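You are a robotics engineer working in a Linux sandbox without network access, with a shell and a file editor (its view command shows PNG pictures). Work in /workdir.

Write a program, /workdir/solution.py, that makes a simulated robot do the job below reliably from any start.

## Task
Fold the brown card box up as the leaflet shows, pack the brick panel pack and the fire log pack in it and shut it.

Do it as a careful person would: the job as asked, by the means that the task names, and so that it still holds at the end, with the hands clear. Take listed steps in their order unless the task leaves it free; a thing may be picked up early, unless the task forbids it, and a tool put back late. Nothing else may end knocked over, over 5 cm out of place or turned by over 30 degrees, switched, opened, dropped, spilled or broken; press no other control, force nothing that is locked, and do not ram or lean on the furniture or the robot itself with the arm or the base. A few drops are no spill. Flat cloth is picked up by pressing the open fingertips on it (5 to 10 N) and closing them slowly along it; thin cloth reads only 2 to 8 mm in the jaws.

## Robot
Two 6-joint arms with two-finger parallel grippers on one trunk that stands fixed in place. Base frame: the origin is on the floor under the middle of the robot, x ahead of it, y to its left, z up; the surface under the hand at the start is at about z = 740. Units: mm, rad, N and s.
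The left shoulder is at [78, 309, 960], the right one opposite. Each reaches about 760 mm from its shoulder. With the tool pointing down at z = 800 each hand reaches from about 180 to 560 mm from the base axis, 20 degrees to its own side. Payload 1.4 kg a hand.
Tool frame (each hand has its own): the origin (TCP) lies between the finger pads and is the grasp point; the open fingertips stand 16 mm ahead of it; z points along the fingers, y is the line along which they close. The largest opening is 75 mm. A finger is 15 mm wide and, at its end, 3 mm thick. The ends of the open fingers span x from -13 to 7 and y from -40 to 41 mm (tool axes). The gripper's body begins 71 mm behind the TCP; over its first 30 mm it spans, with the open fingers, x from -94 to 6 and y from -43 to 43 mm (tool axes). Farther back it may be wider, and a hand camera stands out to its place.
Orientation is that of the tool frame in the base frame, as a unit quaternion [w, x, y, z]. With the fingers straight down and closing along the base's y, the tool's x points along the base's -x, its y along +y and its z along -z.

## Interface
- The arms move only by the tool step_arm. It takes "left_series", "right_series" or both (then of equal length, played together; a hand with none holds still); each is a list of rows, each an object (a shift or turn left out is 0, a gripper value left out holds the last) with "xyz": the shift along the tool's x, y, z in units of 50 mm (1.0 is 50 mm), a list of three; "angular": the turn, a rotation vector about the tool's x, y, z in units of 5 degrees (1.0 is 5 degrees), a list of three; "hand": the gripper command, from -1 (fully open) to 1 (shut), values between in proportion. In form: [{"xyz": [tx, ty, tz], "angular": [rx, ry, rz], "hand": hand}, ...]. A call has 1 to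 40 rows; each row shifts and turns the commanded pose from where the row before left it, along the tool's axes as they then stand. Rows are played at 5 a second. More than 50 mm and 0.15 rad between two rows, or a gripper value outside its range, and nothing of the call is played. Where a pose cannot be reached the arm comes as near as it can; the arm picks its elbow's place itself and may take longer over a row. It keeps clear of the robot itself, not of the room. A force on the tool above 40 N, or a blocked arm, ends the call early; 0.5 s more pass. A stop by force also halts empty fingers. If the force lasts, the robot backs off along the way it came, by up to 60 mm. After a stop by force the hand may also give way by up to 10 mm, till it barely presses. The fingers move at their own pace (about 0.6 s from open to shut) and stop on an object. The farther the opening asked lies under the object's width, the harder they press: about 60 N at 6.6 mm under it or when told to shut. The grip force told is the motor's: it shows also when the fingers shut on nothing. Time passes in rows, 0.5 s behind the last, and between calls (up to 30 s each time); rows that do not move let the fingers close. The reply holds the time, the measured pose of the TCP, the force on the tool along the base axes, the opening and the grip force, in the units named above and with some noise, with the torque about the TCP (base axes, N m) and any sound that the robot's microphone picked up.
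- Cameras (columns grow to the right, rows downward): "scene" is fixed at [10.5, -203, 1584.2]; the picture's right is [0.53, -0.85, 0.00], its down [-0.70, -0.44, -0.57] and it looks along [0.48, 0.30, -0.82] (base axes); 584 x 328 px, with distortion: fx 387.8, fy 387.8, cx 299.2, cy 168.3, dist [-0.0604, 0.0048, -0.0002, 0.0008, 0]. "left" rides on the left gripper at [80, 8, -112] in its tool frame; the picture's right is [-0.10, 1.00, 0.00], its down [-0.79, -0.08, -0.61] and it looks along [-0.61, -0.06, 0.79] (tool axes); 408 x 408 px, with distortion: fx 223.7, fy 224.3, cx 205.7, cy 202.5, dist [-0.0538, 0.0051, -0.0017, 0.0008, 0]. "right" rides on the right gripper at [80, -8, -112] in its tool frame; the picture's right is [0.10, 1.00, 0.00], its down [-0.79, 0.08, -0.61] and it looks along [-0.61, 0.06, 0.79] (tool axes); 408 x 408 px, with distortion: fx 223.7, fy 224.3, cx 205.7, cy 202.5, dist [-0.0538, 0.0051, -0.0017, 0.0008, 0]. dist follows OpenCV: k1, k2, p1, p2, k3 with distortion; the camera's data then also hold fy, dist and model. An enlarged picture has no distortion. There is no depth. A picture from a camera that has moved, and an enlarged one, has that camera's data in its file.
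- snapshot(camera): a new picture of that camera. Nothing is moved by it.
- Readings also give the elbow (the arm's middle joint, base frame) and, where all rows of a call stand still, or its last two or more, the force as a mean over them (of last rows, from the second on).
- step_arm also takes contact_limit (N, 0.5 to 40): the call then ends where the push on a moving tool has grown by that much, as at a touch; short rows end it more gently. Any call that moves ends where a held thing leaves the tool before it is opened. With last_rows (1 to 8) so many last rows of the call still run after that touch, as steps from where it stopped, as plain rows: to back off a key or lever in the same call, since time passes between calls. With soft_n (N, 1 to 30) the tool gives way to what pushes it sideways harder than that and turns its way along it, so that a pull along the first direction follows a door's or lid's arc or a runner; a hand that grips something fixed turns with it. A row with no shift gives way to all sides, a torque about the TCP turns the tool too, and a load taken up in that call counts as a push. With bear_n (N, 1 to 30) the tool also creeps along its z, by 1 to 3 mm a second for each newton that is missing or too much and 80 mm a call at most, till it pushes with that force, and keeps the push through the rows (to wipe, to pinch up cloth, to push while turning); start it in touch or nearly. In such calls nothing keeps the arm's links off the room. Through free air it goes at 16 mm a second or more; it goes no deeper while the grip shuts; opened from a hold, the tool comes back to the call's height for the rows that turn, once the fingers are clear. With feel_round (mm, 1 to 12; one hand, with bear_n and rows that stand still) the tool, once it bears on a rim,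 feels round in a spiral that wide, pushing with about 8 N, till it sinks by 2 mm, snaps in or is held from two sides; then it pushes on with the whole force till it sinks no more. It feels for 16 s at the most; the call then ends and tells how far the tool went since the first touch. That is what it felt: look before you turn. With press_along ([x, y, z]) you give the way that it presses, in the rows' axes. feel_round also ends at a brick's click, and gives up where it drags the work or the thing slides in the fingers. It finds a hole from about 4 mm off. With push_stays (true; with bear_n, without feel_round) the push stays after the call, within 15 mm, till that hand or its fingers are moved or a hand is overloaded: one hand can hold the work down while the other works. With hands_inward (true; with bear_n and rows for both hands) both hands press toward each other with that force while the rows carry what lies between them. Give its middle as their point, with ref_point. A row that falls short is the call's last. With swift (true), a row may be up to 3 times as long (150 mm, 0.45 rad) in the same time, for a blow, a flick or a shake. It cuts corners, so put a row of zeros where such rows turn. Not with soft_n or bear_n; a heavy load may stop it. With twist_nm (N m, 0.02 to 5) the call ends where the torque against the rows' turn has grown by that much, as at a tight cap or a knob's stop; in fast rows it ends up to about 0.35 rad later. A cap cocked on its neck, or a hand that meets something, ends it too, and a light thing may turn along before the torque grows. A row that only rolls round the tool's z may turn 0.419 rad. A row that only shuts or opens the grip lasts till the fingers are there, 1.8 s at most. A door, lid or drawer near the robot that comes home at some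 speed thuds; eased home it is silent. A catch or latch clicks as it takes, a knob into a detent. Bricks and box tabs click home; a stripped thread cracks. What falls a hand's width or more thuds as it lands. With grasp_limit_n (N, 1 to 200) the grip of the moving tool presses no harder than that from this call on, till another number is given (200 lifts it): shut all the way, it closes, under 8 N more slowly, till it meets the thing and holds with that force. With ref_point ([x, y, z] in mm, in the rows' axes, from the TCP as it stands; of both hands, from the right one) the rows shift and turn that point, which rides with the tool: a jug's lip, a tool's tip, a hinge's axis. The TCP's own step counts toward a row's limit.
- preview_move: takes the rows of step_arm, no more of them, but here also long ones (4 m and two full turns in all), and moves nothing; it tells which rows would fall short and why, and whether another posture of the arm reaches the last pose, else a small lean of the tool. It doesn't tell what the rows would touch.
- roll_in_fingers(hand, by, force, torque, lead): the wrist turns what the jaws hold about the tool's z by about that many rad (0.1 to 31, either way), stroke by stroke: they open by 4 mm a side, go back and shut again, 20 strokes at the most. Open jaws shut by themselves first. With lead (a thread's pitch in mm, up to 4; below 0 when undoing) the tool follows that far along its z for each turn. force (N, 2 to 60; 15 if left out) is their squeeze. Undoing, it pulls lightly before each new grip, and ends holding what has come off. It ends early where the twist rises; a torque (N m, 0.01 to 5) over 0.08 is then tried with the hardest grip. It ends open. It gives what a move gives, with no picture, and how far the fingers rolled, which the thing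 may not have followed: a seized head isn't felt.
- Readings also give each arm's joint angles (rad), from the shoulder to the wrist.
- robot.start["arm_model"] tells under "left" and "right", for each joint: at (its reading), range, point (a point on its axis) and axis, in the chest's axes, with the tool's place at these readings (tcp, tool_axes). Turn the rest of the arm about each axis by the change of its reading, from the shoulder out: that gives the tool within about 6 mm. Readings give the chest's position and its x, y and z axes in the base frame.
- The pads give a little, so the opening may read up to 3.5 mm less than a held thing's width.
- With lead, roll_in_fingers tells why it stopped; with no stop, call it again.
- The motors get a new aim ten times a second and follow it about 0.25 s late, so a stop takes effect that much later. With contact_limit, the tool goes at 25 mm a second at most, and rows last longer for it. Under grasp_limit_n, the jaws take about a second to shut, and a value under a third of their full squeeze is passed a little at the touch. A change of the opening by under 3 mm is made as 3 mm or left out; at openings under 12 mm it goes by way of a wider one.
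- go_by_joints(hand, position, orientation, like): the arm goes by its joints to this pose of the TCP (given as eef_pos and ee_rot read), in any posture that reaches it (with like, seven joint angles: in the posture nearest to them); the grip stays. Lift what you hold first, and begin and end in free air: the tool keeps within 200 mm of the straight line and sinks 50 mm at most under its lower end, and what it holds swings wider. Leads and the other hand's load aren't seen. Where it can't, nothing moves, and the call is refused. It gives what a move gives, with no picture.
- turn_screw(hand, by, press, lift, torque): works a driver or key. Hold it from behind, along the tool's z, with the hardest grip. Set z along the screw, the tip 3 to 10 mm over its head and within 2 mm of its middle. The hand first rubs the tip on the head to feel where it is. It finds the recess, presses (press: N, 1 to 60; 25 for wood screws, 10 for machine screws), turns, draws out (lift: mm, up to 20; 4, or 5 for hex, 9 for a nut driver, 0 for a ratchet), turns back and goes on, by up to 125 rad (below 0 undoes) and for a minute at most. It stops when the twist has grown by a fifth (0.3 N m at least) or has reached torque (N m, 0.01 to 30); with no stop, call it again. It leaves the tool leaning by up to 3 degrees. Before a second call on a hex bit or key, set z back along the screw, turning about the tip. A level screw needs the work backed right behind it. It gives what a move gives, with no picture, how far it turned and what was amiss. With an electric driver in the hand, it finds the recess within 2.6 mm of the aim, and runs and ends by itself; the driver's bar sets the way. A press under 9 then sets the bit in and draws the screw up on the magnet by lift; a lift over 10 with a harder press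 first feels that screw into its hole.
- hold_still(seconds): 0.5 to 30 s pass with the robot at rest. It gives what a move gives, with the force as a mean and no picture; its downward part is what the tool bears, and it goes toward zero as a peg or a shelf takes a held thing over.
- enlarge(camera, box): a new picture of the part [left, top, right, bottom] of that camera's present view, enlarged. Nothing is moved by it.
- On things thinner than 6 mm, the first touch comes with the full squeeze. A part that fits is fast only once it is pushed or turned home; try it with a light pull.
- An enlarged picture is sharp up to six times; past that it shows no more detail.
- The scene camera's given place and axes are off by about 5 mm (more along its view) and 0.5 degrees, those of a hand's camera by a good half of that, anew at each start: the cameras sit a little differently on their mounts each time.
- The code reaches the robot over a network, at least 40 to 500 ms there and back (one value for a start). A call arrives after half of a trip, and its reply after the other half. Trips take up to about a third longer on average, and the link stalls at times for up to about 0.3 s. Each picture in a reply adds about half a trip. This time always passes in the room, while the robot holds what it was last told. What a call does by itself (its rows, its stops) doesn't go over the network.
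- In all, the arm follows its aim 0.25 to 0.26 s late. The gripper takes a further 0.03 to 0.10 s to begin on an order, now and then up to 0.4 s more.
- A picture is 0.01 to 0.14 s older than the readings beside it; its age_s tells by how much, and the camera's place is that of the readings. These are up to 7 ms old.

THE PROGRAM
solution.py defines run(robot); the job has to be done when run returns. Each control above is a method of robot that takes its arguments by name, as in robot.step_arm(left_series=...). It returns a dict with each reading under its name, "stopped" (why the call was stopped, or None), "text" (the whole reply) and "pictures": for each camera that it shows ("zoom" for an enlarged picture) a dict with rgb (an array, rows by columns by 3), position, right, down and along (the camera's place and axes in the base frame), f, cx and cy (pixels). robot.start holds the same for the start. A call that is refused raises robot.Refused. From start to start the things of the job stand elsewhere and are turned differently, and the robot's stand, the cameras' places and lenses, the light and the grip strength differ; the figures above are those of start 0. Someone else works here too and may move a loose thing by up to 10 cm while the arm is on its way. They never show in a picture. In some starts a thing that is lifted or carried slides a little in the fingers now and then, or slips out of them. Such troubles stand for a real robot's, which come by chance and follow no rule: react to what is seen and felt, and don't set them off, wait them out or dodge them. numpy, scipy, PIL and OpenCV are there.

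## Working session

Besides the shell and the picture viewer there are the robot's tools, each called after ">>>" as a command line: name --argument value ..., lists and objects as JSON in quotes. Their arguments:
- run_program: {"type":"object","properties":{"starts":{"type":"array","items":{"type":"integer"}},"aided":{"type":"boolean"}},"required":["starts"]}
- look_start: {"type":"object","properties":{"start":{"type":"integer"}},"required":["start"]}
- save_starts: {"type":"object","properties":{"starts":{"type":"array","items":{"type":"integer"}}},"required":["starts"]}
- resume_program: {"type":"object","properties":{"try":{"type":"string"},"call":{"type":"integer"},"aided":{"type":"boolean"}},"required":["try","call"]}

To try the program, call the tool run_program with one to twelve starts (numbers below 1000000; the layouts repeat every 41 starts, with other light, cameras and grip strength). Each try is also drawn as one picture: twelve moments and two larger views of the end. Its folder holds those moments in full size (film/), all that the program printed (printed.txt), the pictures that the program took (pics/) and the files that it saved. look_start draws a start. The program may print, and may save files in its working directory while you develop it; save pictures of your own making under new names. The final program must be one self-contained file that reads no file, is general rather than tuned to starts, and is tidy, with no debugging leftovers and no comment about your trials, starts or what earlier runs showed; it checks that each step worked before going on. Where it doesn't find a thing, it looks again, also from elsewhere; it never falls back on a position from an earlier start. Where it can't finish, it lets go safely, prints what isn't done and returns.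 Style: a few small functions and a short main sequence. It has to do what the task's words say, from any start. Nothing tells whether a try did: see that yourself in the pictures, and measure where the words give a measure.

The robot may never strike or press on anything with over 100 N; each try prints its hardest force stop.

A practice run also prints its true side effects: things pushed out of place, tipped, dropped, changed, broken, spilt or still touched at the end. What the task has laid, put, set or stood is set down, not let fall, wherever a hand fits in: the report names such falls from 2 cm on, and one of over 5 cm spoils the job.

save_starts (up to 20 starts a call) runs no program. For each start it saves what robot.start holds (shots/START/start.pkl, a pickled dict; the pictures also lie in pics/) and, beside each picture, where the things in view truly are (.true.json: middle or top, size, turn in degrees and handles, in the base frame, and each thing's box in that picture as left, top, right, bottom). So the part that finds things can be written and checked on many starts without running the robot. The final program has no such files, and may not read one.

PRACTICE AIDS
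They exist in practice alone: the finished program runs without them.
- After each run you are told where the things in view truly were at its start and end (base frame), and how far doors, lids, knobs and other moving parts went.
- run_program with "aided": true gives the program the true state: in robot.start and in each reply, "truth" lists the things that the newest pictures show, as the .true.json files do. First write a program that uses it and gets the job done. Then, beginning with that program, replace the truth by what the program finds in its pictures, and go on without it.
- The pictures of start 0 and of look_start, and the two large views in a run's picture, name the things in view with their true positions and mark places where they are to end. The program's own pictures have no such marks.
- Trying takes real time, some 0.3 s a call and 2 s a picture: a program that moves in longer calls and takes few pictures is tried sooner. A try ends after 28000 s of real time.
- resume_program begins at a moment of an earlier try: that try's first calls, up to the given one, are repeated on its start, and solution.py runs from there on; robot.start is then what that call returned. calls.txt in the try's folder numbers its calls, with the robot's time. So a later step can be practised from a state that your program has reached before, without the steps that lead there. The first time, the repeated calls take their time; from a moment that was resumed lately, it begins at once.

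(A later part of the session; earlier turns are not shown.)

```bash
cd /workdir; for f in src/*.py; do echo "=== $f"; done; cat src/0* | head -700
```

```text
=== src/00_head.py
=== src/05_model.py
=== src/08_hand.py
=== src/10_arm.py
=== src/20_cell.py
=== src/25_sight.py
=== src/28_moves.py
=== src/30_calib.py
=== src/40_packs.py
=== src/50_fold.py
=== src/90_main.py
"""Fold the card box as the leaflet shows, pack the two packs and shut the lid. Units: mm, N, s; angles in degrees
unless they are joint angles or rotation vectors (rad)."""
import re

import cv2
import numpy as np
from scipy.optimize import least_squares
from scipy.spatial import cKDTree
from scipy.spatial.distance import cdist
from scipy.spatial.transform import Rotation as Rot

TABLE = 740.0
UP = np.array([0.0, 0.0, 1.0])
DOWN = np.diag([-1.0, 1.0, -1.0])       # the tool pointing straight down, its camera toward the robot
TIP = np.array([0.0, 0.0, 16.0])        # the end of the shut fingers in the tool frame


class Failed(Exception):
    """A step did not work and could not be made good."""


def vec(*values):
    return np.array(values, float)


def unit(v):
    return v / (np.linalg.norm(v, axis=-1, keepdims=True) + 1e-12)


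def rmat(v):
    return cv2.Rodrigues(np.asarray(v, float))[0]


def rvec(R):
    return Rot.from_matrix(R).as_rotvec()


def rx(angle):
    return rmat([np.radians(angle), 0, 0])


def ry(angle):
    return rmat([0, np.radians(angle), 0])


def rz(angle):
    return rmat([0, 0, np.radians(angle)])


def cosd(angle):
    return np.cos(np.radians(angle))


def sind(angle):
    return np.sin(np.radians(angle))


# ---------------------------------------------------------------- shapes

THICK = 2.8
PACKS = {'brick panel pack': (81, 48, 16), 'fire log pack': (62, 42, 17)}


def mirrored(half):
    return half + [(u, -v) for u, v in half[::-1]]


def box_panels():
    """name: (parent, a point of the crease, its axis, outline); u runs from the front wall to the lid, v to the left."""
    panels = {
        'floor': (None, (0, 0), (0, 0), mirrored([(-64, 76.5), (64, 76.5)])),
        'front': ('floor', (-64, 0), (0, 1), mirrored([(-115, 77), (-64, 77)])),
        'top': ('front', (-115, 0), (0, 1), mirrored([(-122, 73.5), (-115, 73.5)])),
        'inner': ('top', (-122, 0), (0, 1), mirrored([(-170, 24), (-173, 26.5), (-173, 57.5), (-170, 60),
                                                       (-170, 70.5), (-122, 73.5)])),
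        'back': ('floor', (64, 0), (0, -1), mirrored([(64, 76.3), (115, 76.3)])),
        'lid': ('back', (115, 0), (0, -1), mirrored([(115, 72.3), (233, 72.3)])),
        'tuck': ('lid', (233, 0), (0, -1), mirrored([(233, 66.5), (275.5, 55)]))}
    ear = [(61, 79.5), (119.4, 79.5), (119.4, 114.8), (100, 125.2), (61, 125.2)]
    wing = [(121.3, 72), (226, 72), (210, 114.3), (168, 114.3), (153, 106.2), (139.7, 97.8), (130.5, 89.8), (124.4, 81.3)]
    for s, name in ((1, 'left'), (-1, 'right')):
        panels[name + ' side'] = ('floor', (0, 76.5 * s), (s, 0), [(u, v * s) for u, v in
                                                                    [(-61, 76.5), (61, 76.5), (61, 127.3), (-61, 127.3)]])
        panels[name + ' front ear'] = (name + ' side', (-61, 0), (0, 1), [(-u, v * s) for u, v in ear])
        panels[name + ' back ear'] = (name + ' side', (61, 0), (0, -1), [(u, v * s) for u, v in ear])
        panels[name + ' wing'] = ('lid', (0, 72 * s), (s, 0), [(u, v * s) for u, v in wing])
    return panels


PANELS = box_panels()
SLOTS = [[(-59, 23.5 * s), (-54.5, 23.5 * s), (-54.5, 60 * s), (-59, 60 * s)] for s in (1, -1)]


def panel_frames(angles):
    """name: (R, t) that takes the panel from the flat blank to its place in the box frame."""
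    frames = {'floor': (np.eye(3), np.zeros(3))}
    for name, (parent, point, axis, _) in PANELS.items():
        if parent:
            (R, t), point = frames[parent], vec(*point, THICK / 2)
            turn = rmat(vec(*axis, 0) * np.radians(angles.get(name, 0)))
            frames[name] = (R @ turn, t + R @ (point - turn @ point))
    return frames


def crease(name, angles, along=0):
    """A point of the panel's crease, and the way in which the panel points when flat and when folded square."""
    parent, point, axis, _ = PANELS[name]
    R, t = panel_frames(angles)[parent]
    return R @ (vec(*point, THICK / 2) + along * np.abs(vec(*axis, 0))) + t, R @ np.cross(UP, vec(*axis, 0)), R @ UP


def project(pic, P, pose=None):
    pos, R = pose if pose is not None else cam_pose(pic)
    d = (P - pos) @ R
    z = np.maximum(d[..., 2], 1e-3)
    x, y = d[..., 0] / z, d[..., 1] / z
    if 'dist' in pic:
        k1, k2, p1, p2 = pic['dist'][:4]
        r2 = np.minimum(x * x + y * y, 4.0)
        g = 1 + k1 * r2 + k2 * r2 * r2
        x, y = x * g + 2 * p1 * x * y + p2 * (r2 + 2 * x * x), y * g + p1 * (r2 + 2 * y * y) + 2 * p2 * x * y
    return np.stack([pic['f'] * x + pic['cx'], pic.get('fy', pic['f']) * y + pic['cy']], -1)


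def cam_pose(pic):
    return np.array(pic['position']), Rot.from_matrix(np.array([pic['right'], pic['down'], pic['along']]).T).as_matrix()


def block(xs, ys, zs):
    return np.array([(x, y, z) for x in xs for y in ys for z in zs], float)


def hand_solids(opening):
    """The hand as convex pieces, in tool axes from the tip."""
    sections = [(0, -5, 3), (-26, -29, 6), (-48, -50, 15), (-65, -93, 23.5), (-82, -93, 23.5)]   # z, least x, thickness
    solids = [np.vstack([block((x, 6.5), (s * opening / 2, s * (opening / 2 + t)), (z,)) for z, x, t in pair])
              for s in (1, -1) for pair in zip(sections, sections[1:])]
    return solids + [block((-90, 7), (-44, 44), (-78, -102)), block((-93, -15), (-29, 29), (-102, -160))]


CAMERA_SOLIDS = [block((60, 108), (-30, 30), (-112, -160)), block((-20, 80), (-8, 8), (-140, -160))]


def tool(lean_x=0, lean_y=0, roll=0):
    """Tool axes: rolled from DOWN, then with the wrist leaning by so much toward x and y."""
    return rmat(np.radians(vec(-lean_y, lean_x, 0))) @ rz(roll) @ DOWN


def crosswise(*attitude):
    """Such tool axes of the room, in the frame of the box when it lies crosswise with its lid to the left."""
    return rz(-90) @ tool(*attitude)


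def foremost(R, way, y=(-3, 3)):
    """The corner of the fingers' end that lies foremost along the way, from the tip."""
    corners = block((-5, 6.5), y, (0,)) @ R.T
    return corners[np.argmax(corners @ way)]
```

```bash
cd /workdir; cat src/10_arm.py src/20_cell.py
```

```text
# ---------------------------------------------------------------- arms

JOINTS = [0, 1, 3, 4, 5, 6]
STIFFNESS = vec(80, 80, 80, 10, 10, 10) * 1000          # N mm / rad
SLACK = np.radians([0.16, 0.03, 0, 0.08, 0.12, 0.12])   # half the play between a motor and its link
DEAD_BAND = np.radians([0.5, 1.3, 0.9, 0.75, 0.8, 0.6])  # first guess of how far friction keeps a joint from its aim


class Arm:
    """One arm: its kinematics, its calibration, and rows that make up for the friction in its joints."""

    def __init__(self, cell, side, start):
        self.cell, self.side, self.sign = cell, side, 1 if side == 'left' else -1
        model, chest = start['arm_model'][side], np.array(start['chest position'])
        self.rest = np.array(model['at'])[JOINTS]
        self.limits = np.array(model['range'])[JOINTS]
        self.points = np.array(model['point'])[JOINTS] + chest
        self.axes = unit(np.array(model['axis'])[JOINTS])
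        self.rest_R = Rot.from_matrix(np.array(model['tool_axes']).T).as_matrix()
        self.rest_tip = np.array(model['tcp']) + chest + self.rest_R @ TIP
        position, R = cam_pose(start['pictures'][side])
        self.mount = self.given_mount = (self.rest_R.T @ (position - self.rest_tip), self.rest_R.T @ R)
        self.offset = np.zeros(6)                       # true joint angles less the readings
        self.base = (np.zeros(3), np.eye(3))            # how the arm's foot is truly shifted and tilted
        self.lag = np.array([-DEAD_BAND, DEAD_BAND])    # aim less reading after a move backward, forward
        self.goal = self.rest.copy()                    # where the joints are meant to be (as read)
        self.aim = self.rest.copy()                     # where they are told to be
        self.way = np.zeros(6)                          # the way in which each joint last went
        self.turned = self.rest.copy()                  # where it began to go that way
        self.load = np.zeros(6)                         # how far its aim lies beyond its goal, to push
        self.grip = 75.0

    @property
    def other(self):
        return self.cell.arms[self.sign > 0]

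    def fk(self, q):
        """Tip, tool axes, and a point and the axis of each joint."""
        R, t, points, axes = np.eye(3), np.zeros(3), [], []
        for point, axis, turn in zip(self.points, self.axes, q - self.rest):
            points.append(R @ point + t)
            axes.append(R @ axis)
            Ri = rmat(axis * turn)
            t, R = t + R @ (point - Ri @ point), R @ Ri
        return R @ self.rest_tip + t, R @ self.rest_R, np.array(points), np.array(axes)

    def truly(self, q):
        """What fk gives, for the arm as it truly stands at these readings."""
        sag = vec(0, 0.007 * np.sin(q[1]), 0, 0.013 * np.sin(q[1:4].sum()) * np.sin(q[4]), 0, 0)
        tip, R, points, axes = self.fk(q + self.offset + sag)
        foot, (shift, tilt) = self.points[0], self.base
        return foot + shift + tilt @ (tip - foot), tilt @ R, foot + shift + (points - foot) @ tilt.T, axes @ tilt.T

    def ik(self, p, R, q, margin=0.06):
        """Joint readings near q that truly put the tip at (p, R), and by how many mm they miss it."""
        low, high = self.limits[:, 0] + margin, self.limits[:, 1] - margin
        low[2] = 0.42
        for _ in range(40):
            tip, axes_now, points, axes = self.truly(q)
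            error = np.r_[p - tip, 150 * cv2.Rodrigues(R @ axes_now.T)[0].ravel()]
            if np.linalg.norm(error) < 0.05:
                break
            J = np.vstack([np.cross(axes, tip - points).T, 150 * axes.T])
            step = np.linalg.solve(J.T @ J + 30 * np.eye(6), J.T @ error)
            if (stuck := np.where(step < 0, q <= low, q >= high)).any():
                J = J * ~stuck
                step = np.linalg.solve(J.T @ J + 30 * np.eye(6), J.T @ error)
            before, q = q, np.clip(q + step * min(1, 0.5 / np.abs(step).max()), low, high)
            if np.abs(q - before).max() < 1e-4:
                break
        return q, np.linalg.norm(error)

    def motors(self):
        return np.array(self.cell.last[self.side + '_joint angles'])[JOINTS]

    def joints(self):
        return np.clip(self.turned, self.motors() - SLACK, self.motors() + SLACK)

    def pose(self):
        return self.truly(self.joints())[:2]

    def meant(self):
        return self.truly(self.goal)[:2]

    def camera(self, q):
        tip, R = self.truly(q)[:2]
        return tip + R @ self.mount[0], R @ self.mount[1]

    def line(self, poses, pace, tolerance=3):
        """Joint goals along straight lines through the poses, pace mm apart."""
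        (p0, R0), q, goals = self.meant(), self.goal, []
        for p, R in poses:
            R = R0 if R is None else R
            turn = rvec(R0.T @ R)
            n = int(max(1, np.ceil(np.linalg.norm(p - p0) / pace), np.ceil(np.linalg.norm(turn) / min(0.1, pace / 150))))
            for s in np.arange(1, n + 1) / n:
                q, miss = self.ik(p0 + (p - p0) * s, R0 @ rmat(turn * s), q)
                if miss > tolerance:
                    raise Failed(f'the {self.side} arm cannot reach {np.round(p)}')
                goals.append(q)
            p0, R0 = p, R
        return goals

    def sweep(self, q, pace=35):
        """Joint goals on the straight way in joint space to q, easing out."""
        poses = [self.fk(self.goal + (q - self.goal) * s)[:2] for s in np.linspace(0, 1, 9)]
        length = max(max(np.linalg.norm(b[0] - a[0]) / pace, np.linalg.norm(rvec(a[1].T @ b[1])) / 0.1)
                     for a, b in zip(poses, poses[1:])) * 8
        shares = np.arange(1, int(length) + 2) / (int(length) + 1)
        shares = np.r_[shares[:-1], 1 - shares[0] / 3, 1]
        return [self.goal + (q - self.goal) * s for s in shares]

    def command(self, aim, grip):
        """The rows of step_arm that take the commanded pose to these joint angles."""
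        start, (p0, R0), (p1, R1) = self.aim, self.fk(self.aim)[:2], self.fk(aim)[:2]
        count, rows = 1 + int(max(np.linalg.norm(p1 - p0) / 46, np.linalg.norm(rvec(R0.T @ R1)) / 0.14)), []
        for share in np.arange(1, count + 1) / count:
            p1, R1 = self.fk(start + (aim - start) * share)[:2]
            rows.append({'xyz': list(R0.T @ (p1 - R1 @ TIP - p0 + R0 @ TIP) / 50), 'angular': list(np.degrees(rvec(R0.T @ R1)) / 5)})
            p0, R0 = p1, R1
        self.aim = aim
        if grip is not None:
            rows[0]['hand'] = 1 - grip / 37.5
        return rows

    def give(self, q, push):
        """How far the joints' aim has to lie beyond q for the tip to push with that force."""
        tip, _, points, axes = self.truly(q)
        return np.cross(axes, tip - points) @ push / STIFFNESS

    def rows(self, goals, push=None, fixed_way=None):
        """Rows that take the joints through the goals, led by the friction's lag, pushing with the force `push`."""
        rows = []
        for q in goals:
            load = np.zeros(6) if push is None else self.give(q, push)
            step, strain = q - self.goal, load - self.load
            way = np.where(np.abs(step) > 4e-4, np.sign(step), np.where(np.abs(strain) > 2e-3, np.sign(strain), self.way))
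            way = way if fixed_way is None else fixed_way
            self.turned, self.way, self.load = np.where(way != self.way, self.goal, self.turned), way, load
            lead = load + self.lag.mean(0) + way * (self.lag[1] - self.lag[0]) / 2
            rows.append([np.clip(q + lead, self.limits[:, 0] + 0.02, self.limits[:, 1] - 0.02), None])
            self.goal = q
        return rows

    def run(self, goals, push=None, grip=None, rest=1):
        self.cell.play({self: self.with_grip(self.rows(goals, push), grip)}, rest)

    def clasp(self, force):
        """Shut the fingers with that force; tells the opening."""
        self.cell.play({self: self.with_grip([], 0)}, rest=7, grasp_limit_n=force)
        return self.cell.last[self.side + '_gripper_width']

    def with_grip(self, rows, grip=None):
        if grip is not None:
            rows = rows or [[self.aim, None]]
            rows[0][1] = self.grip = float(np.clip(grip, 0, 75))
        return rows

    def start_afresh(self):
        """In free air: make the commanded pose the measured one, since after a stop it is not known for sure."""
        last, here = self.cell.last, self.motors()
        self.cell.last = self.cell.robot.go_by_joints(hand=self.side, position=last[self.side + '_eef_pos'],
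                                                      orientation=last[self.side + '_ee_rot'], like=last[self.side + '_joint angles'])
        self.aim, self.goal = here, self.motors()

    def learn(self):
        """After a move through free air: note how far each joint lags its aim."""
        lag = self.aim - self.joints()
        for j in np.flatnonzero(self.way):
            k = int(self.way[j] > 0)
            guess = self.way[j] * DEAD_BAND[j]
            self.lag[k, j] += 0.7 * (np.clip(lag[j], guess - 0.02, guess + 0.02) - self.lag[k, j])

    def settle(self, tolerance=1.2, tries=4):
        """In free air: nudge the joints till the tip is where it is meant to be."""
        goal = self.goal
        for _ in range(tries):
            self.learn()
            if np.linalg.norm(self.pose()[0] - self.meant()[0]) < tolerance:
                break
            now = self.joints()
            self.goal = np.where(np.abs(goal - now) > 0.0015, now, goal)
            self.run([goal], rest=2)

    def move(self, *poses, pace=12, push=None, grip=None, settle=False):
        self.run(self.line(poses, pace), push, grip)
        if settle:
            self.settle()

    def travel(self, p, R, grip=None, settle=True):
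        q, miss = min((self.ik(p, R, seed) for seed in (self.goal, self.rest)), key=lambda found: max(found[1], 0.5))
        if miss > 3:
            raise Failed(f'the {self.side} arm cannot reach {np.round(p)}')
        self.run(self.sweep(q), grip=grip, rest=2)
        if settle:
            self.settle()

    def reaches(self, poses):
        q = self.rest
        for p, R in poses:
            q, miss = self.ik(p, R, q, margin=0.16)
            if miss > 0.5:
                return False
        return True

    def rows_through(self, steps, pace):
        """Rows through the steps (position, axes, force[, opening]) of the box frame."""
        cell, rows = self.cell, []
        for p, R, push, *grip in steps:
            goals = self.line([(cell.at(*p), None if R is None else cell.turn @ R)], pace)
            rows += self.with_grip(self.rows(goals, cell.turn @ push), *grip)
        return rows

    def follow(self, steps, pace=12, rest=1):
        self.cell.play({self: self.rows_through(steps, pace)}, rest)

    def insist(self, way, force, most):
        """Push harder along the way till the tip is where it is meant to be; tells how far short it stays."""
        (tip, _, points, axes), way = self.truly(self.goal), self.cell.turn @ way
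        give = np.sum((np.cross(axes, tip - points) @ way) ** 2 / STIFFNESS)
        while (short := (tip - self.pose()[0]) @ way) > 1.5 and force < most:
            force = min(most, force + max(0.5, short / give))
            self.run([self.goal], push=way * force, rest=2)
        return short



class Cell:
    """The robot with both arms, its last readings, and what is known of the things on the table."""

    def __init__(self, robot):
        self.robot, self.last = robot, robot.start
        self.left, self.right = Arm(self, 'left', robot.start), Arm(self, 'right', robot.start)
        self.arms = (self.left, self.right)
        self.origin, self.turn = vec(450, 0, TABLE), np.eye(3)   # the box frame, till the box is found
        self.angles = dict.fromkeys(PANELS, 0.0)
        self.packs = {}                                          # name: [x, y, heading]
        self.obstacles = np.zeros((0, 3))
        self.near, self.edge = 0.0, 500.0                        # x of the table's near edge, y of its left one
        self.places = {}                                         # where the box is to lie for each part of the work
        self.middle = 0.0                                        # y of the place where the box is folded
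        self.white = {}                                          # camera: the colour of the table
        self.sessions = []                                       # the calibration's looks at the blank
        self.clicks = 0

    def play(self, series, rest=1, **options):
        """Play each arm's [aim, opening] together. What slides out between the fingers is no reason to stop."""
        count = max(map(len, series.values())) + rest
        series = {arm: rows + [[rows[-1][0], None]] * (count - len(rows)) for arm, rows in series.items()}
        done = 0
        while done < count:
            calls, ends, aims = {arm.side + '_series': [] for arm in series}, [], [arm.aim for arm in series]
            while done + len(ends) < count and max(ends, default=0) < 36:
                parts = [arm.command(*rows[done + len(ends)]) for arm, rows in series.items()]
                for rows, part in zip(calls.values(), parts):
                    rows += part + [{'xyz': [0, 0, 0]}] * (max(map(len, parts)) - len(part))
                ends.append(len(rows))
            try:
                self.last = self.robot.step_arm(**calls, **options)
            except self.robot.Refused as refusal:
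                for arm, aim in zip(series, aims):
                    arm.aim = aim
                raise Failed(f'a move was refused: {refusal}')
            self.clicks += self.last['text'].count('click')
            stop = self.last['stopped']
            if stop or 'out of reach' in self.last['text']:
                row = re.search(r'row (\d+)', stop or self.last['text'])
                done += sum(end < int(row.group(1)) for end in ends) if row else len(ends) - 1
                series = {arm: series.get(arm, [[arm.aim, None]] * count) for arm in self.arms}
                for arm, rows in series.items():                 # a stop leaves both arms aiming where they stand
                    arm.aim = arm.motors() if stop else rows[min(done, count - 1)][0]
                if not stop or 'left the tool' not in stop:
                    raise Failed('a move was stopped: ' + (stop or 'out of reach'))
            else:
                done += len(ends)

    def wait(self, seconds):
        self.last = self.robot.hold_still(seconds=seconds)

    def at(self, *p):
        return self.origin + self.turn @ vec(*p)

    def local(self, p):
        return (p - self.origin) @ self.turn

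    @property
    def heading(self):
        return np.degrees(np.arctan2(self.turn[1, 0], self.turn[0, 0]))

    @property
    def place(self):
        return vec(*self.origin[:2], self.heading)

    @place.setter
    def place(self, place):
        self.origin, self.turn = vec(*place[:2], TABLE), rz(place[2])
```

```bash
cd /workdir; cat src/25_sight.py src/28_moves.py
```

```text
# ---------------------------------------------------------------- seeing

def sample(image, xy, interpolation=cv2.INTER_LINEAR):
    xy = xy.astype(np.float32)
    return cv2.remap(image, xy[..., 0], xy[..., 1], interpolation)


def ramp(value, low, high):
    return np.clip((value - low) / (high - low), 0, 1)


class View:
    """A new picture, the place of its camera, and its colours against those of the table."""

    def __init__(self, cell, arm=None):
        camera = arm.side if arm else 'scene'
        self.pic = cell.robot.snapshot(camera=camera)['pictures'][camera]
        self.arm, self.joints = arm, arm and arm.joints()
        self.pose = arm.camera(self.joints) if arm else cam_pose(self.pic)
        self.hidden = np.zeros(self.pic['rgb'].shape[:2], np.uint8)
        for solid in hand_solids(arm.grip) if arm else []:
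            outline = project(self.pic, np.c_[solid[:, :2], np.maximum(solid[:, 2], -125)], arm.mount)
            cv2.fillConvexPoly(self.hidden, cv2.convexHull(outline.clip(-999, 999).astype(np.int32)), 1)
        self.hidden = cv2.dilate(self.hidden, np.ones((15, 15)))
        self.measure(cell.white, camera)

    def measure(self, whites, camera):
        tone = np.log(cv2.GaussianBlur(self.pic['rgb'].astype(np.float32), (0, 0), 0.7) + 8)
        if camera not in whites:
            grey = tone[(np.ptp(tone, axis=-1) < 0.3) & (self.hidden == 0)]
            whites[camera] = np.median(grey[grey.sum(1) > np.percentile(grey.sum(1), 60)], 0)
        r, g, b = np.moveaxis(tone - whites[camera], -1, 0)
        self.warm, self.red, self.light = r - b, r - g, (r + g + b) / 3

    def likeness(self, thing):
        """For each pixel, up to 1 where it has the thing's colour; for card, down to -1 where it is grey."""
        if thing == 'brick panel pack':
            return ramp(self.red, 0.12, 0.25) * ramp(2 * self.red - self.warm, 0.04, 0.17)
        if thing == 'fire log pack':
            return ramp(-self.red, 0.03, 0.13) * ramp(-self.light, 0.2, 0.5)
        grey = (1 - ramp(np.abs(self.warm), 0.08, 0.34)) * (1 - ramp(np.abs(self.red), 0.08, 0.2))
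        card = ramp(self.warm, 0.08, 0.34) * ramp(self.warm - 2 * self.red, -0.12, -0.02)
        return (card - grey) * ramp(self.light, -1.4, -1.1)

    def values(self, image, points):
        """What the image holds where these points are seen; 0 where they are out of sight."""
        ahead = (points - self.pose[0]) @ self.pose[1]
        xy = project(self.pic, points, self.pose)
        xy[ahead[..., 2] < 0.6 * np.linalg.norm(ahead[..., :2], axis=-1)] = -9
        return sample((image * (self.hidden == 0)).astype(np.float32), xy)


def grid(centre, half, step):
    """Points on the table in a square round the centre; rows run along y."""
    ticks = np.arange(-(half // step), half // step + 1) * step
    x, y = np.meshgrid(centre[0] + ticks, centre[1] + ticks)
    return np.stack([x, y, np.full_like(x, TABLE, float)], -1)


class Chart:
    """A view's likeness to a thing, spread out on the table's plane."""

    def __init__(self, view, thing, centre, half, step):
        points = grid(centre, half, step)
        self.weight, self.corner, self.step = view.values(view.likeness(thing), points), points[0, 0, :2], step
        self.eye, self.labelled = view.pose[0], thing in PACKS
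        self.visible = view.values(np.ones_like(view.light), points)

    def silhouette(self, faces):
        """1 where the faces are seen; a pack's last face is its white label, and counts -1."""
        mask = np.zeros(self.weight.shape, np.float32)
        for face in faces:
            value = -1 if self.labelled and face is faces[-1] else 1
            flat = self.eye[:2] + (face - self.eye)[:, :2] * (self.eye[2] - TABLE) / np.maximum(self.eye[2] - face[:, 2:], 20)
            cv2.fillPoly(mask, [np.round((flat - self.corner) / self.step * 16).astype(np.int32)], value, shift=4)
        return mask

    def match(self, faces):
        """The area of the thing's colour, less that of other colours, in the silhouette of these faces."""
        return float(np.vdot(self.weight, self.silhouette(faces))) * self.step ** 2

    def share(self, faces):
        """The same, as a share of what can be seen of these faces."""
        within = self.silhouette(faces) > 0
        return self.match(faces) / self.step ** 2 / max(self.visible[within].sum(), 0.55 * within.sum(), 1)


def placed(faces, place):
    turn = rz(place[2]).T
    return [face @ turn + vec(*place[:2], TABLE) for face in faces]


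def search(views, thing, faces, centre, reach, headings, step=4):
    """The place [x, y, heading] within reach of the centre where the faces cover most of the thing's colour."""
    half = reach + 1.5 * np.abs(np.vstack(faces)).max()
    charts, points = [Chart(view, thing, centre, half, step) for view in views], grid(centre, half, step)[..., :2]
    near, found = np.abs(points - centre[:2]).max(-1) <= reach, []
    for heading in headings:
        there = placed(faces, (*centre[:2], heading))
        match = sum(cv2.filter2D(chart.weight, -1, chart.silhouette(there), borderType=cv2.BORDER_CONSTANT)
                    for chart in charts)[near]
        found.append((match.max(), *points[near][match.argmax()], heading))
    return vec(*max(found)[1:])


def climb(score, x, steps):
    """Pattern search from x for the highest score, with ever finer steps."""
    best = score(x)
    for scale in (1, 0.5, 0.25, 0.125):
        for _ in range(12):
            before = best
            for step in np.diag(steps) * scale:
                best, x = max([(best, x), (score(x + step), x + step), (score(x - step), x - step)], key=lambda pair: pair[0])
            if best == before:
                break
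    return x, best


def box_faces(angles):
    frames = panel_frames(angles)
    return [np.c_[panel[3], np.full(len(panel[3]), THICK / 2)] @ frames[name][0].T + frames[name][1]
            for name, panel in PANELS.items()]


def locate_box(cell, views, names=(), reach=130, turns=range(-48, 49, 6)):
    """Find the box, and how far the named panels are folded; these keep their angles where they can't be seen.
    Tells how well the pictures bear it out, from -1 to 1."""
    names, expected = list(names), vec(*[cell.angles[name] for name in names])
    least = vec(*[-40 if 'ear' in name else 0 for name in names])
    place = search(views, 'card', box_faces(cell.angles), cell.place, reach, cell.heading + np.array(turns))
    charts = [Chart(view, 'card', place, 350, 1.25) for view in views]

    def faces(x):
        return placed(box_faces({**cell.angles, **dict(zip(names, x[3:]))}), x)

    def score(x):
        there = faces(x)
        unlikely = 4 * np.abs(x[3:] - expected).sum() + 50 * (least - x[3:]).clip(min=0).sum()
        return sum(chart.match(there) for chart in charts) - unlikely

    fits = []
    for start in (place, cell.place):
        x = np.r_[start, expected]
        for i in list(range(3, len(x))) * 2:
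            x = max((np.r_[x[:i], angle, x[i + 1:]] for angle in [x[i], *np.arange(least[i - 3], 130, 8)]), key=score)
        fits.append(climb(score, x, [4, 4, 2] + [8] * len(names)))
    x = max(fits, key=lambda fit: fit[1])[0]
    cell.place = x[:3]
    cell.angles.update(zip(names, x[3:]))
    under = np.concatenate([chart.weight[chart.silhouette(faces(x)) > 0] for chart in charts])
    return under.sum() / (np.abs(under).sum() + 0.1 * len(under) + 1)


def pack_faces(name):
    """Its top, its sides if they are coloured, and its label."""
    corners = block((-0.5, 0.5), (-0.5, 0.5), (0, 1)) * PACKS[name]
    top, *sides = (corners[list(face)] for face in ((1, 3, 7, 5), (0, 1, 3, 2), (4, 5, 7, 6), (0, 1, 5, 4), (2, 3, 7, 6)))
    return [top, top * [0.42, 1, 1]] if name == 'brick panel pack' else [top, *sides, top * [0.85, 0.78, 1]]


def locate_pack(cell, views, name, centre, reach):
    """Look for the pack within reach of the centre; tells whether it is there."""
    faces = pack_faces(name)
    place = search(views, name, faces, centre, reach, range(0, 180, 10), step=3)
    if np.abs(cell.local(vec(*place[:2], TABLE))[:2]).max() < 64:
        faces = [face + THICK * UP for face in faces]
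    place = search(views, name, faces, place, 24, range(0, 180, 4), step=1.5)
    charts = [Chart(view, name, place, 100, 0.8) for view in views]
    place, _ = climb(lambda x: sum(chart.match(placed(faces, x)) for chart in charts), place, [2, 2, 3])
    cell.seen = share = max(chart.share(placed(faces, place)) for chart in charts)
    if found := share > (0.42 if name == 'brick panel pack' else 0.2):
        cell.packs[name] = place
    return found


def table_end(view, points):
    """Of these rows of points, which lead off the table, the one on its edge; the last one if none is seen to be."""
    grey = view.values(-view.likeness('card'), points) > 0.7
    light = view.values(view.light, points)
    usable = grey[:-4] & grey[4:] & (light[:-4] > -0.4)
    drop = np.where(usable, light[:-4] - light[4:], 0).clip(-0.5, 0.5).sum(1) / np.maximum(usable.sum(1), 20)
    return points[2 + drop.argmax() if drop.max() > 0.14 else -1, 0]


def map_obstacles(cell, views):
    """Points in what stands on the table beside the box and the packs: where no view sees the bare table behind.
    Thin parts don't show, so everything is taken to be 70 mm high at least."""
    floor = grid((520, -290), 300, 5)
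    bare = [cv2.erode(((view.likeness('card') < -0.6) & (view.light > -0.6) & (view.hidden == 0)).astype(np.uint8), np.ones((7, 7)))
            for view in views]
    known = np.zeros(floor.shape[:2], np.uint8)
    for face in placed(box_faces(cell.angles), cell.place) + [placed(pack_faces(name), at)[0] for name, at in cell.packs.items()]:
        cv2.fillPoly(known, [np.round((face[:, :2] - floor[0, 0, :2]) / 5).astype(np.int32)], 1)

    def covered(height):
        return np.all([view.values(mask, floor + UP * height) < 0.5 for view, mask in zip(views, bare)], 0)

    seen = sum(view.values(np.ones_like(view.light), floor) > 0.5 for view in views) >= 2
    solid = seen & covered(10) & (cv2.dilate(known, np.ones((9, 9))) == 0)
    solid, points = cv2.morphologyEx(solid.astype(np.uint8), cv2.MORPH_OPEN, np.ones((3, 3))) > 0, []
    for height in range(5, 230, 10):
        solid &= height < 70 or covered(height)
        points.append(floor[solid] + UP * height)
    return np.vstack(points)


# ---------------------------------------------------------------- getting about

def off_stand(arm, q, opening=0):
    """How far the hand is from the robot's stand."""
    tip, R = arm.truly(q)[:2]
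    corners = np.vstack(hand_solids(opening) + CAMERA_SOLIDS) @ R.T + tip
    return np.hypot(np.maximum(corners[:, 0] - 148, 0), np.maximum(corners[:, 2] - 828, 0)).min() - 26


def room(arm, q, opening):
    """How far hand and forearm are from what stands on the table, from the table and from the robot itself."""
    tip, R, joints, _ = arm.truly(q)
    solids = hand_solids(opening) + CAMERA_SOLIDS
    low, high = (np.array([end(solid, 0) for solid in solids])[:, None] for end in (np.min, np.max))

    def gap(points):
        local = (points - tip) @ R
        return np.linalg.norm(np.maximum(np.maximum(low - local, local - high), 0), axis=-1).min(initial=999)

    corners = np.vstack(solids)
    corners = corners[corners[:, 2] < -55] @ R.T + tip
    near = arm.cell.obstacles[np.linalg.norm(arm.cell.obstacles - joints[4], axis=1) < 300]
    forearm = cdist(np.linspace(joints[2], joints[4], 16), near).min(initial=999) - 44
    upper_arm = gap(np.r_[np.linspace(joints[1], joints[2], 8), np.linspace(joints[1], joints[1] - 130 * UP, 5)]) - 82
    return min(gap(near), forearm, upper_arm, off_stand(arm, q, opening), corners[:, 2].min() - TABLE + 5)


def within_reach(arm, R, *points):
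    """These tool axes, leaning toward the arm's foot as far as it takes to reach all the points (box frame)."""
    cell = arm.cell
    back = unit((cell.local(arm.points[0]) - points[0]) * [1, 1, 0])
    for lean in range(0, 45, 3):
        leaning = rmat(np.cross(UP, back) * np.radians(lean)) @ R
        if arm.reaches([(cell.at(*p - 12 * back), cell.turn @ leaning) for p in points]):
            return leaning
    return R


def rise(arm, height):
    """Straight up to that height, or as nearly so as the arm can."""
    p = arm.meant()[0]
    if (left := TABLE + height - p[2]) > 1:
        arm.run(arm.line([(p + UP * min(10, left), None), (p + UP * left, None)], 20, tolerance=np.inf))


def go(arm, p, R, height, grip=0):
    """Up to that height, over, and down to the point p of the box frame."""
    cell, over = arm.cell, vec(*p[:2], height)
    rise(arm, height)
    arm.travel(cell.at(*over), cell.turn @ within_reach(arm, R, over), grip=grip, settle=False)
    arm.move((cell.at(*p), cell.turn @ R), pace=20, settle=True)


def hold(arm, u, v, R, height=75, force=20):
    """Press the shut fingers on the card, leaning as it takes to reach it and to keep off the robot's stand."""
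    cell = arm.cell
    R = cell.turn @ within_reach(arm, R, vec(u, v, 0), vec(u, v, height))
    for lean in range(0, 24, 3):
        q = arm.ik(cell.at(u, v, THICK), ry(lean) @ R, arm.rest)[0]
        if off_stand(arm, q + arm.give(q, -UP * force)) > 9:
            break
    R = cell.turn.T @ ry(lean) @ R
    p = vec(u, v, THICK - foremost(R, -UP)[2])
    go(arm, p + 7 * UP, R, height)
    arm.follow([(p, None, -UP * f) for f in (1, force / 2, force)], pace=4)


def post(arm, x, y, azimuth, lean, height=285):
    """Go high above the table, with the camera looking toward the azimuth."""
    p, leaning = vec(x, y, TABLE + height), [rz(azimuth) @ tool(-lean - more) for more in range(0, 30, 2)]
    if np.linalg.norm(arm.meant()[0] - p) < 1 and arm.grip == 75:
        return
    rise(arm, 95)
    arm.travel(p, next((R for R in leaning if arm.reaches([(p, R)])), leaning[-1]), grip=75, settle=False)


def away(arm):
    s = arm.sign
    post(arm, 310, s * (max(s * arm.cell.middle, s * arm.cell.origin[1] - 20) + 250), -25 * s, 21)


def peer(arm):
    arm.cell.wait(0.6)
    return View(arm.cell, arm)


def overview(cell, aside=0):
    """Both hands' views of the place where the box is folded."""
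    for arm in sorted(cell.arms, key=lambda arm: -arm.meant()[0][2]):
        post(arm, 310, cell.middle + aside + 170 * arm.sign, -45 * arm.sign, 21)
    cell.wait(0.6)
    return [View(cell, arm) for arm in cell.arms]


def look(cell, names=()):
    """See where the box is and how far the named panels are folded."""
    for aside in (0, 50, -50):
        if locate_box(cell, overview(cell, aside), names) > 0.6:
            return
    raise Failed('the box is not to be seen')


def let_go(cell):
    """Take the load off both hands, open them and lift them clear."""
    for arm in cell.arms:
        arm.goal = arm.joints()
        for step in (lambda: arm.run([arm.goal], rest=2),
                     lambda: arm.run([], grip=cell.last[arm.side + '_gripper_width'] + 16, rest=3),
                     lambda: rise(arm, 130), arm.start_afresh):
            try:
                step()
            except (Failed, cell.robot.Refused) as trouble:
                arm.goal = arm.joints()
                print(trouble)


def attempt(cell, action, *arguments):
    """Do the action; if it fails, let go. Tells whether it ran to its end."""
    try:
        action(*arguments)
        return True
    except Failed as trouble:
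        print(trouble)
        let_go(cell)
        return False
```

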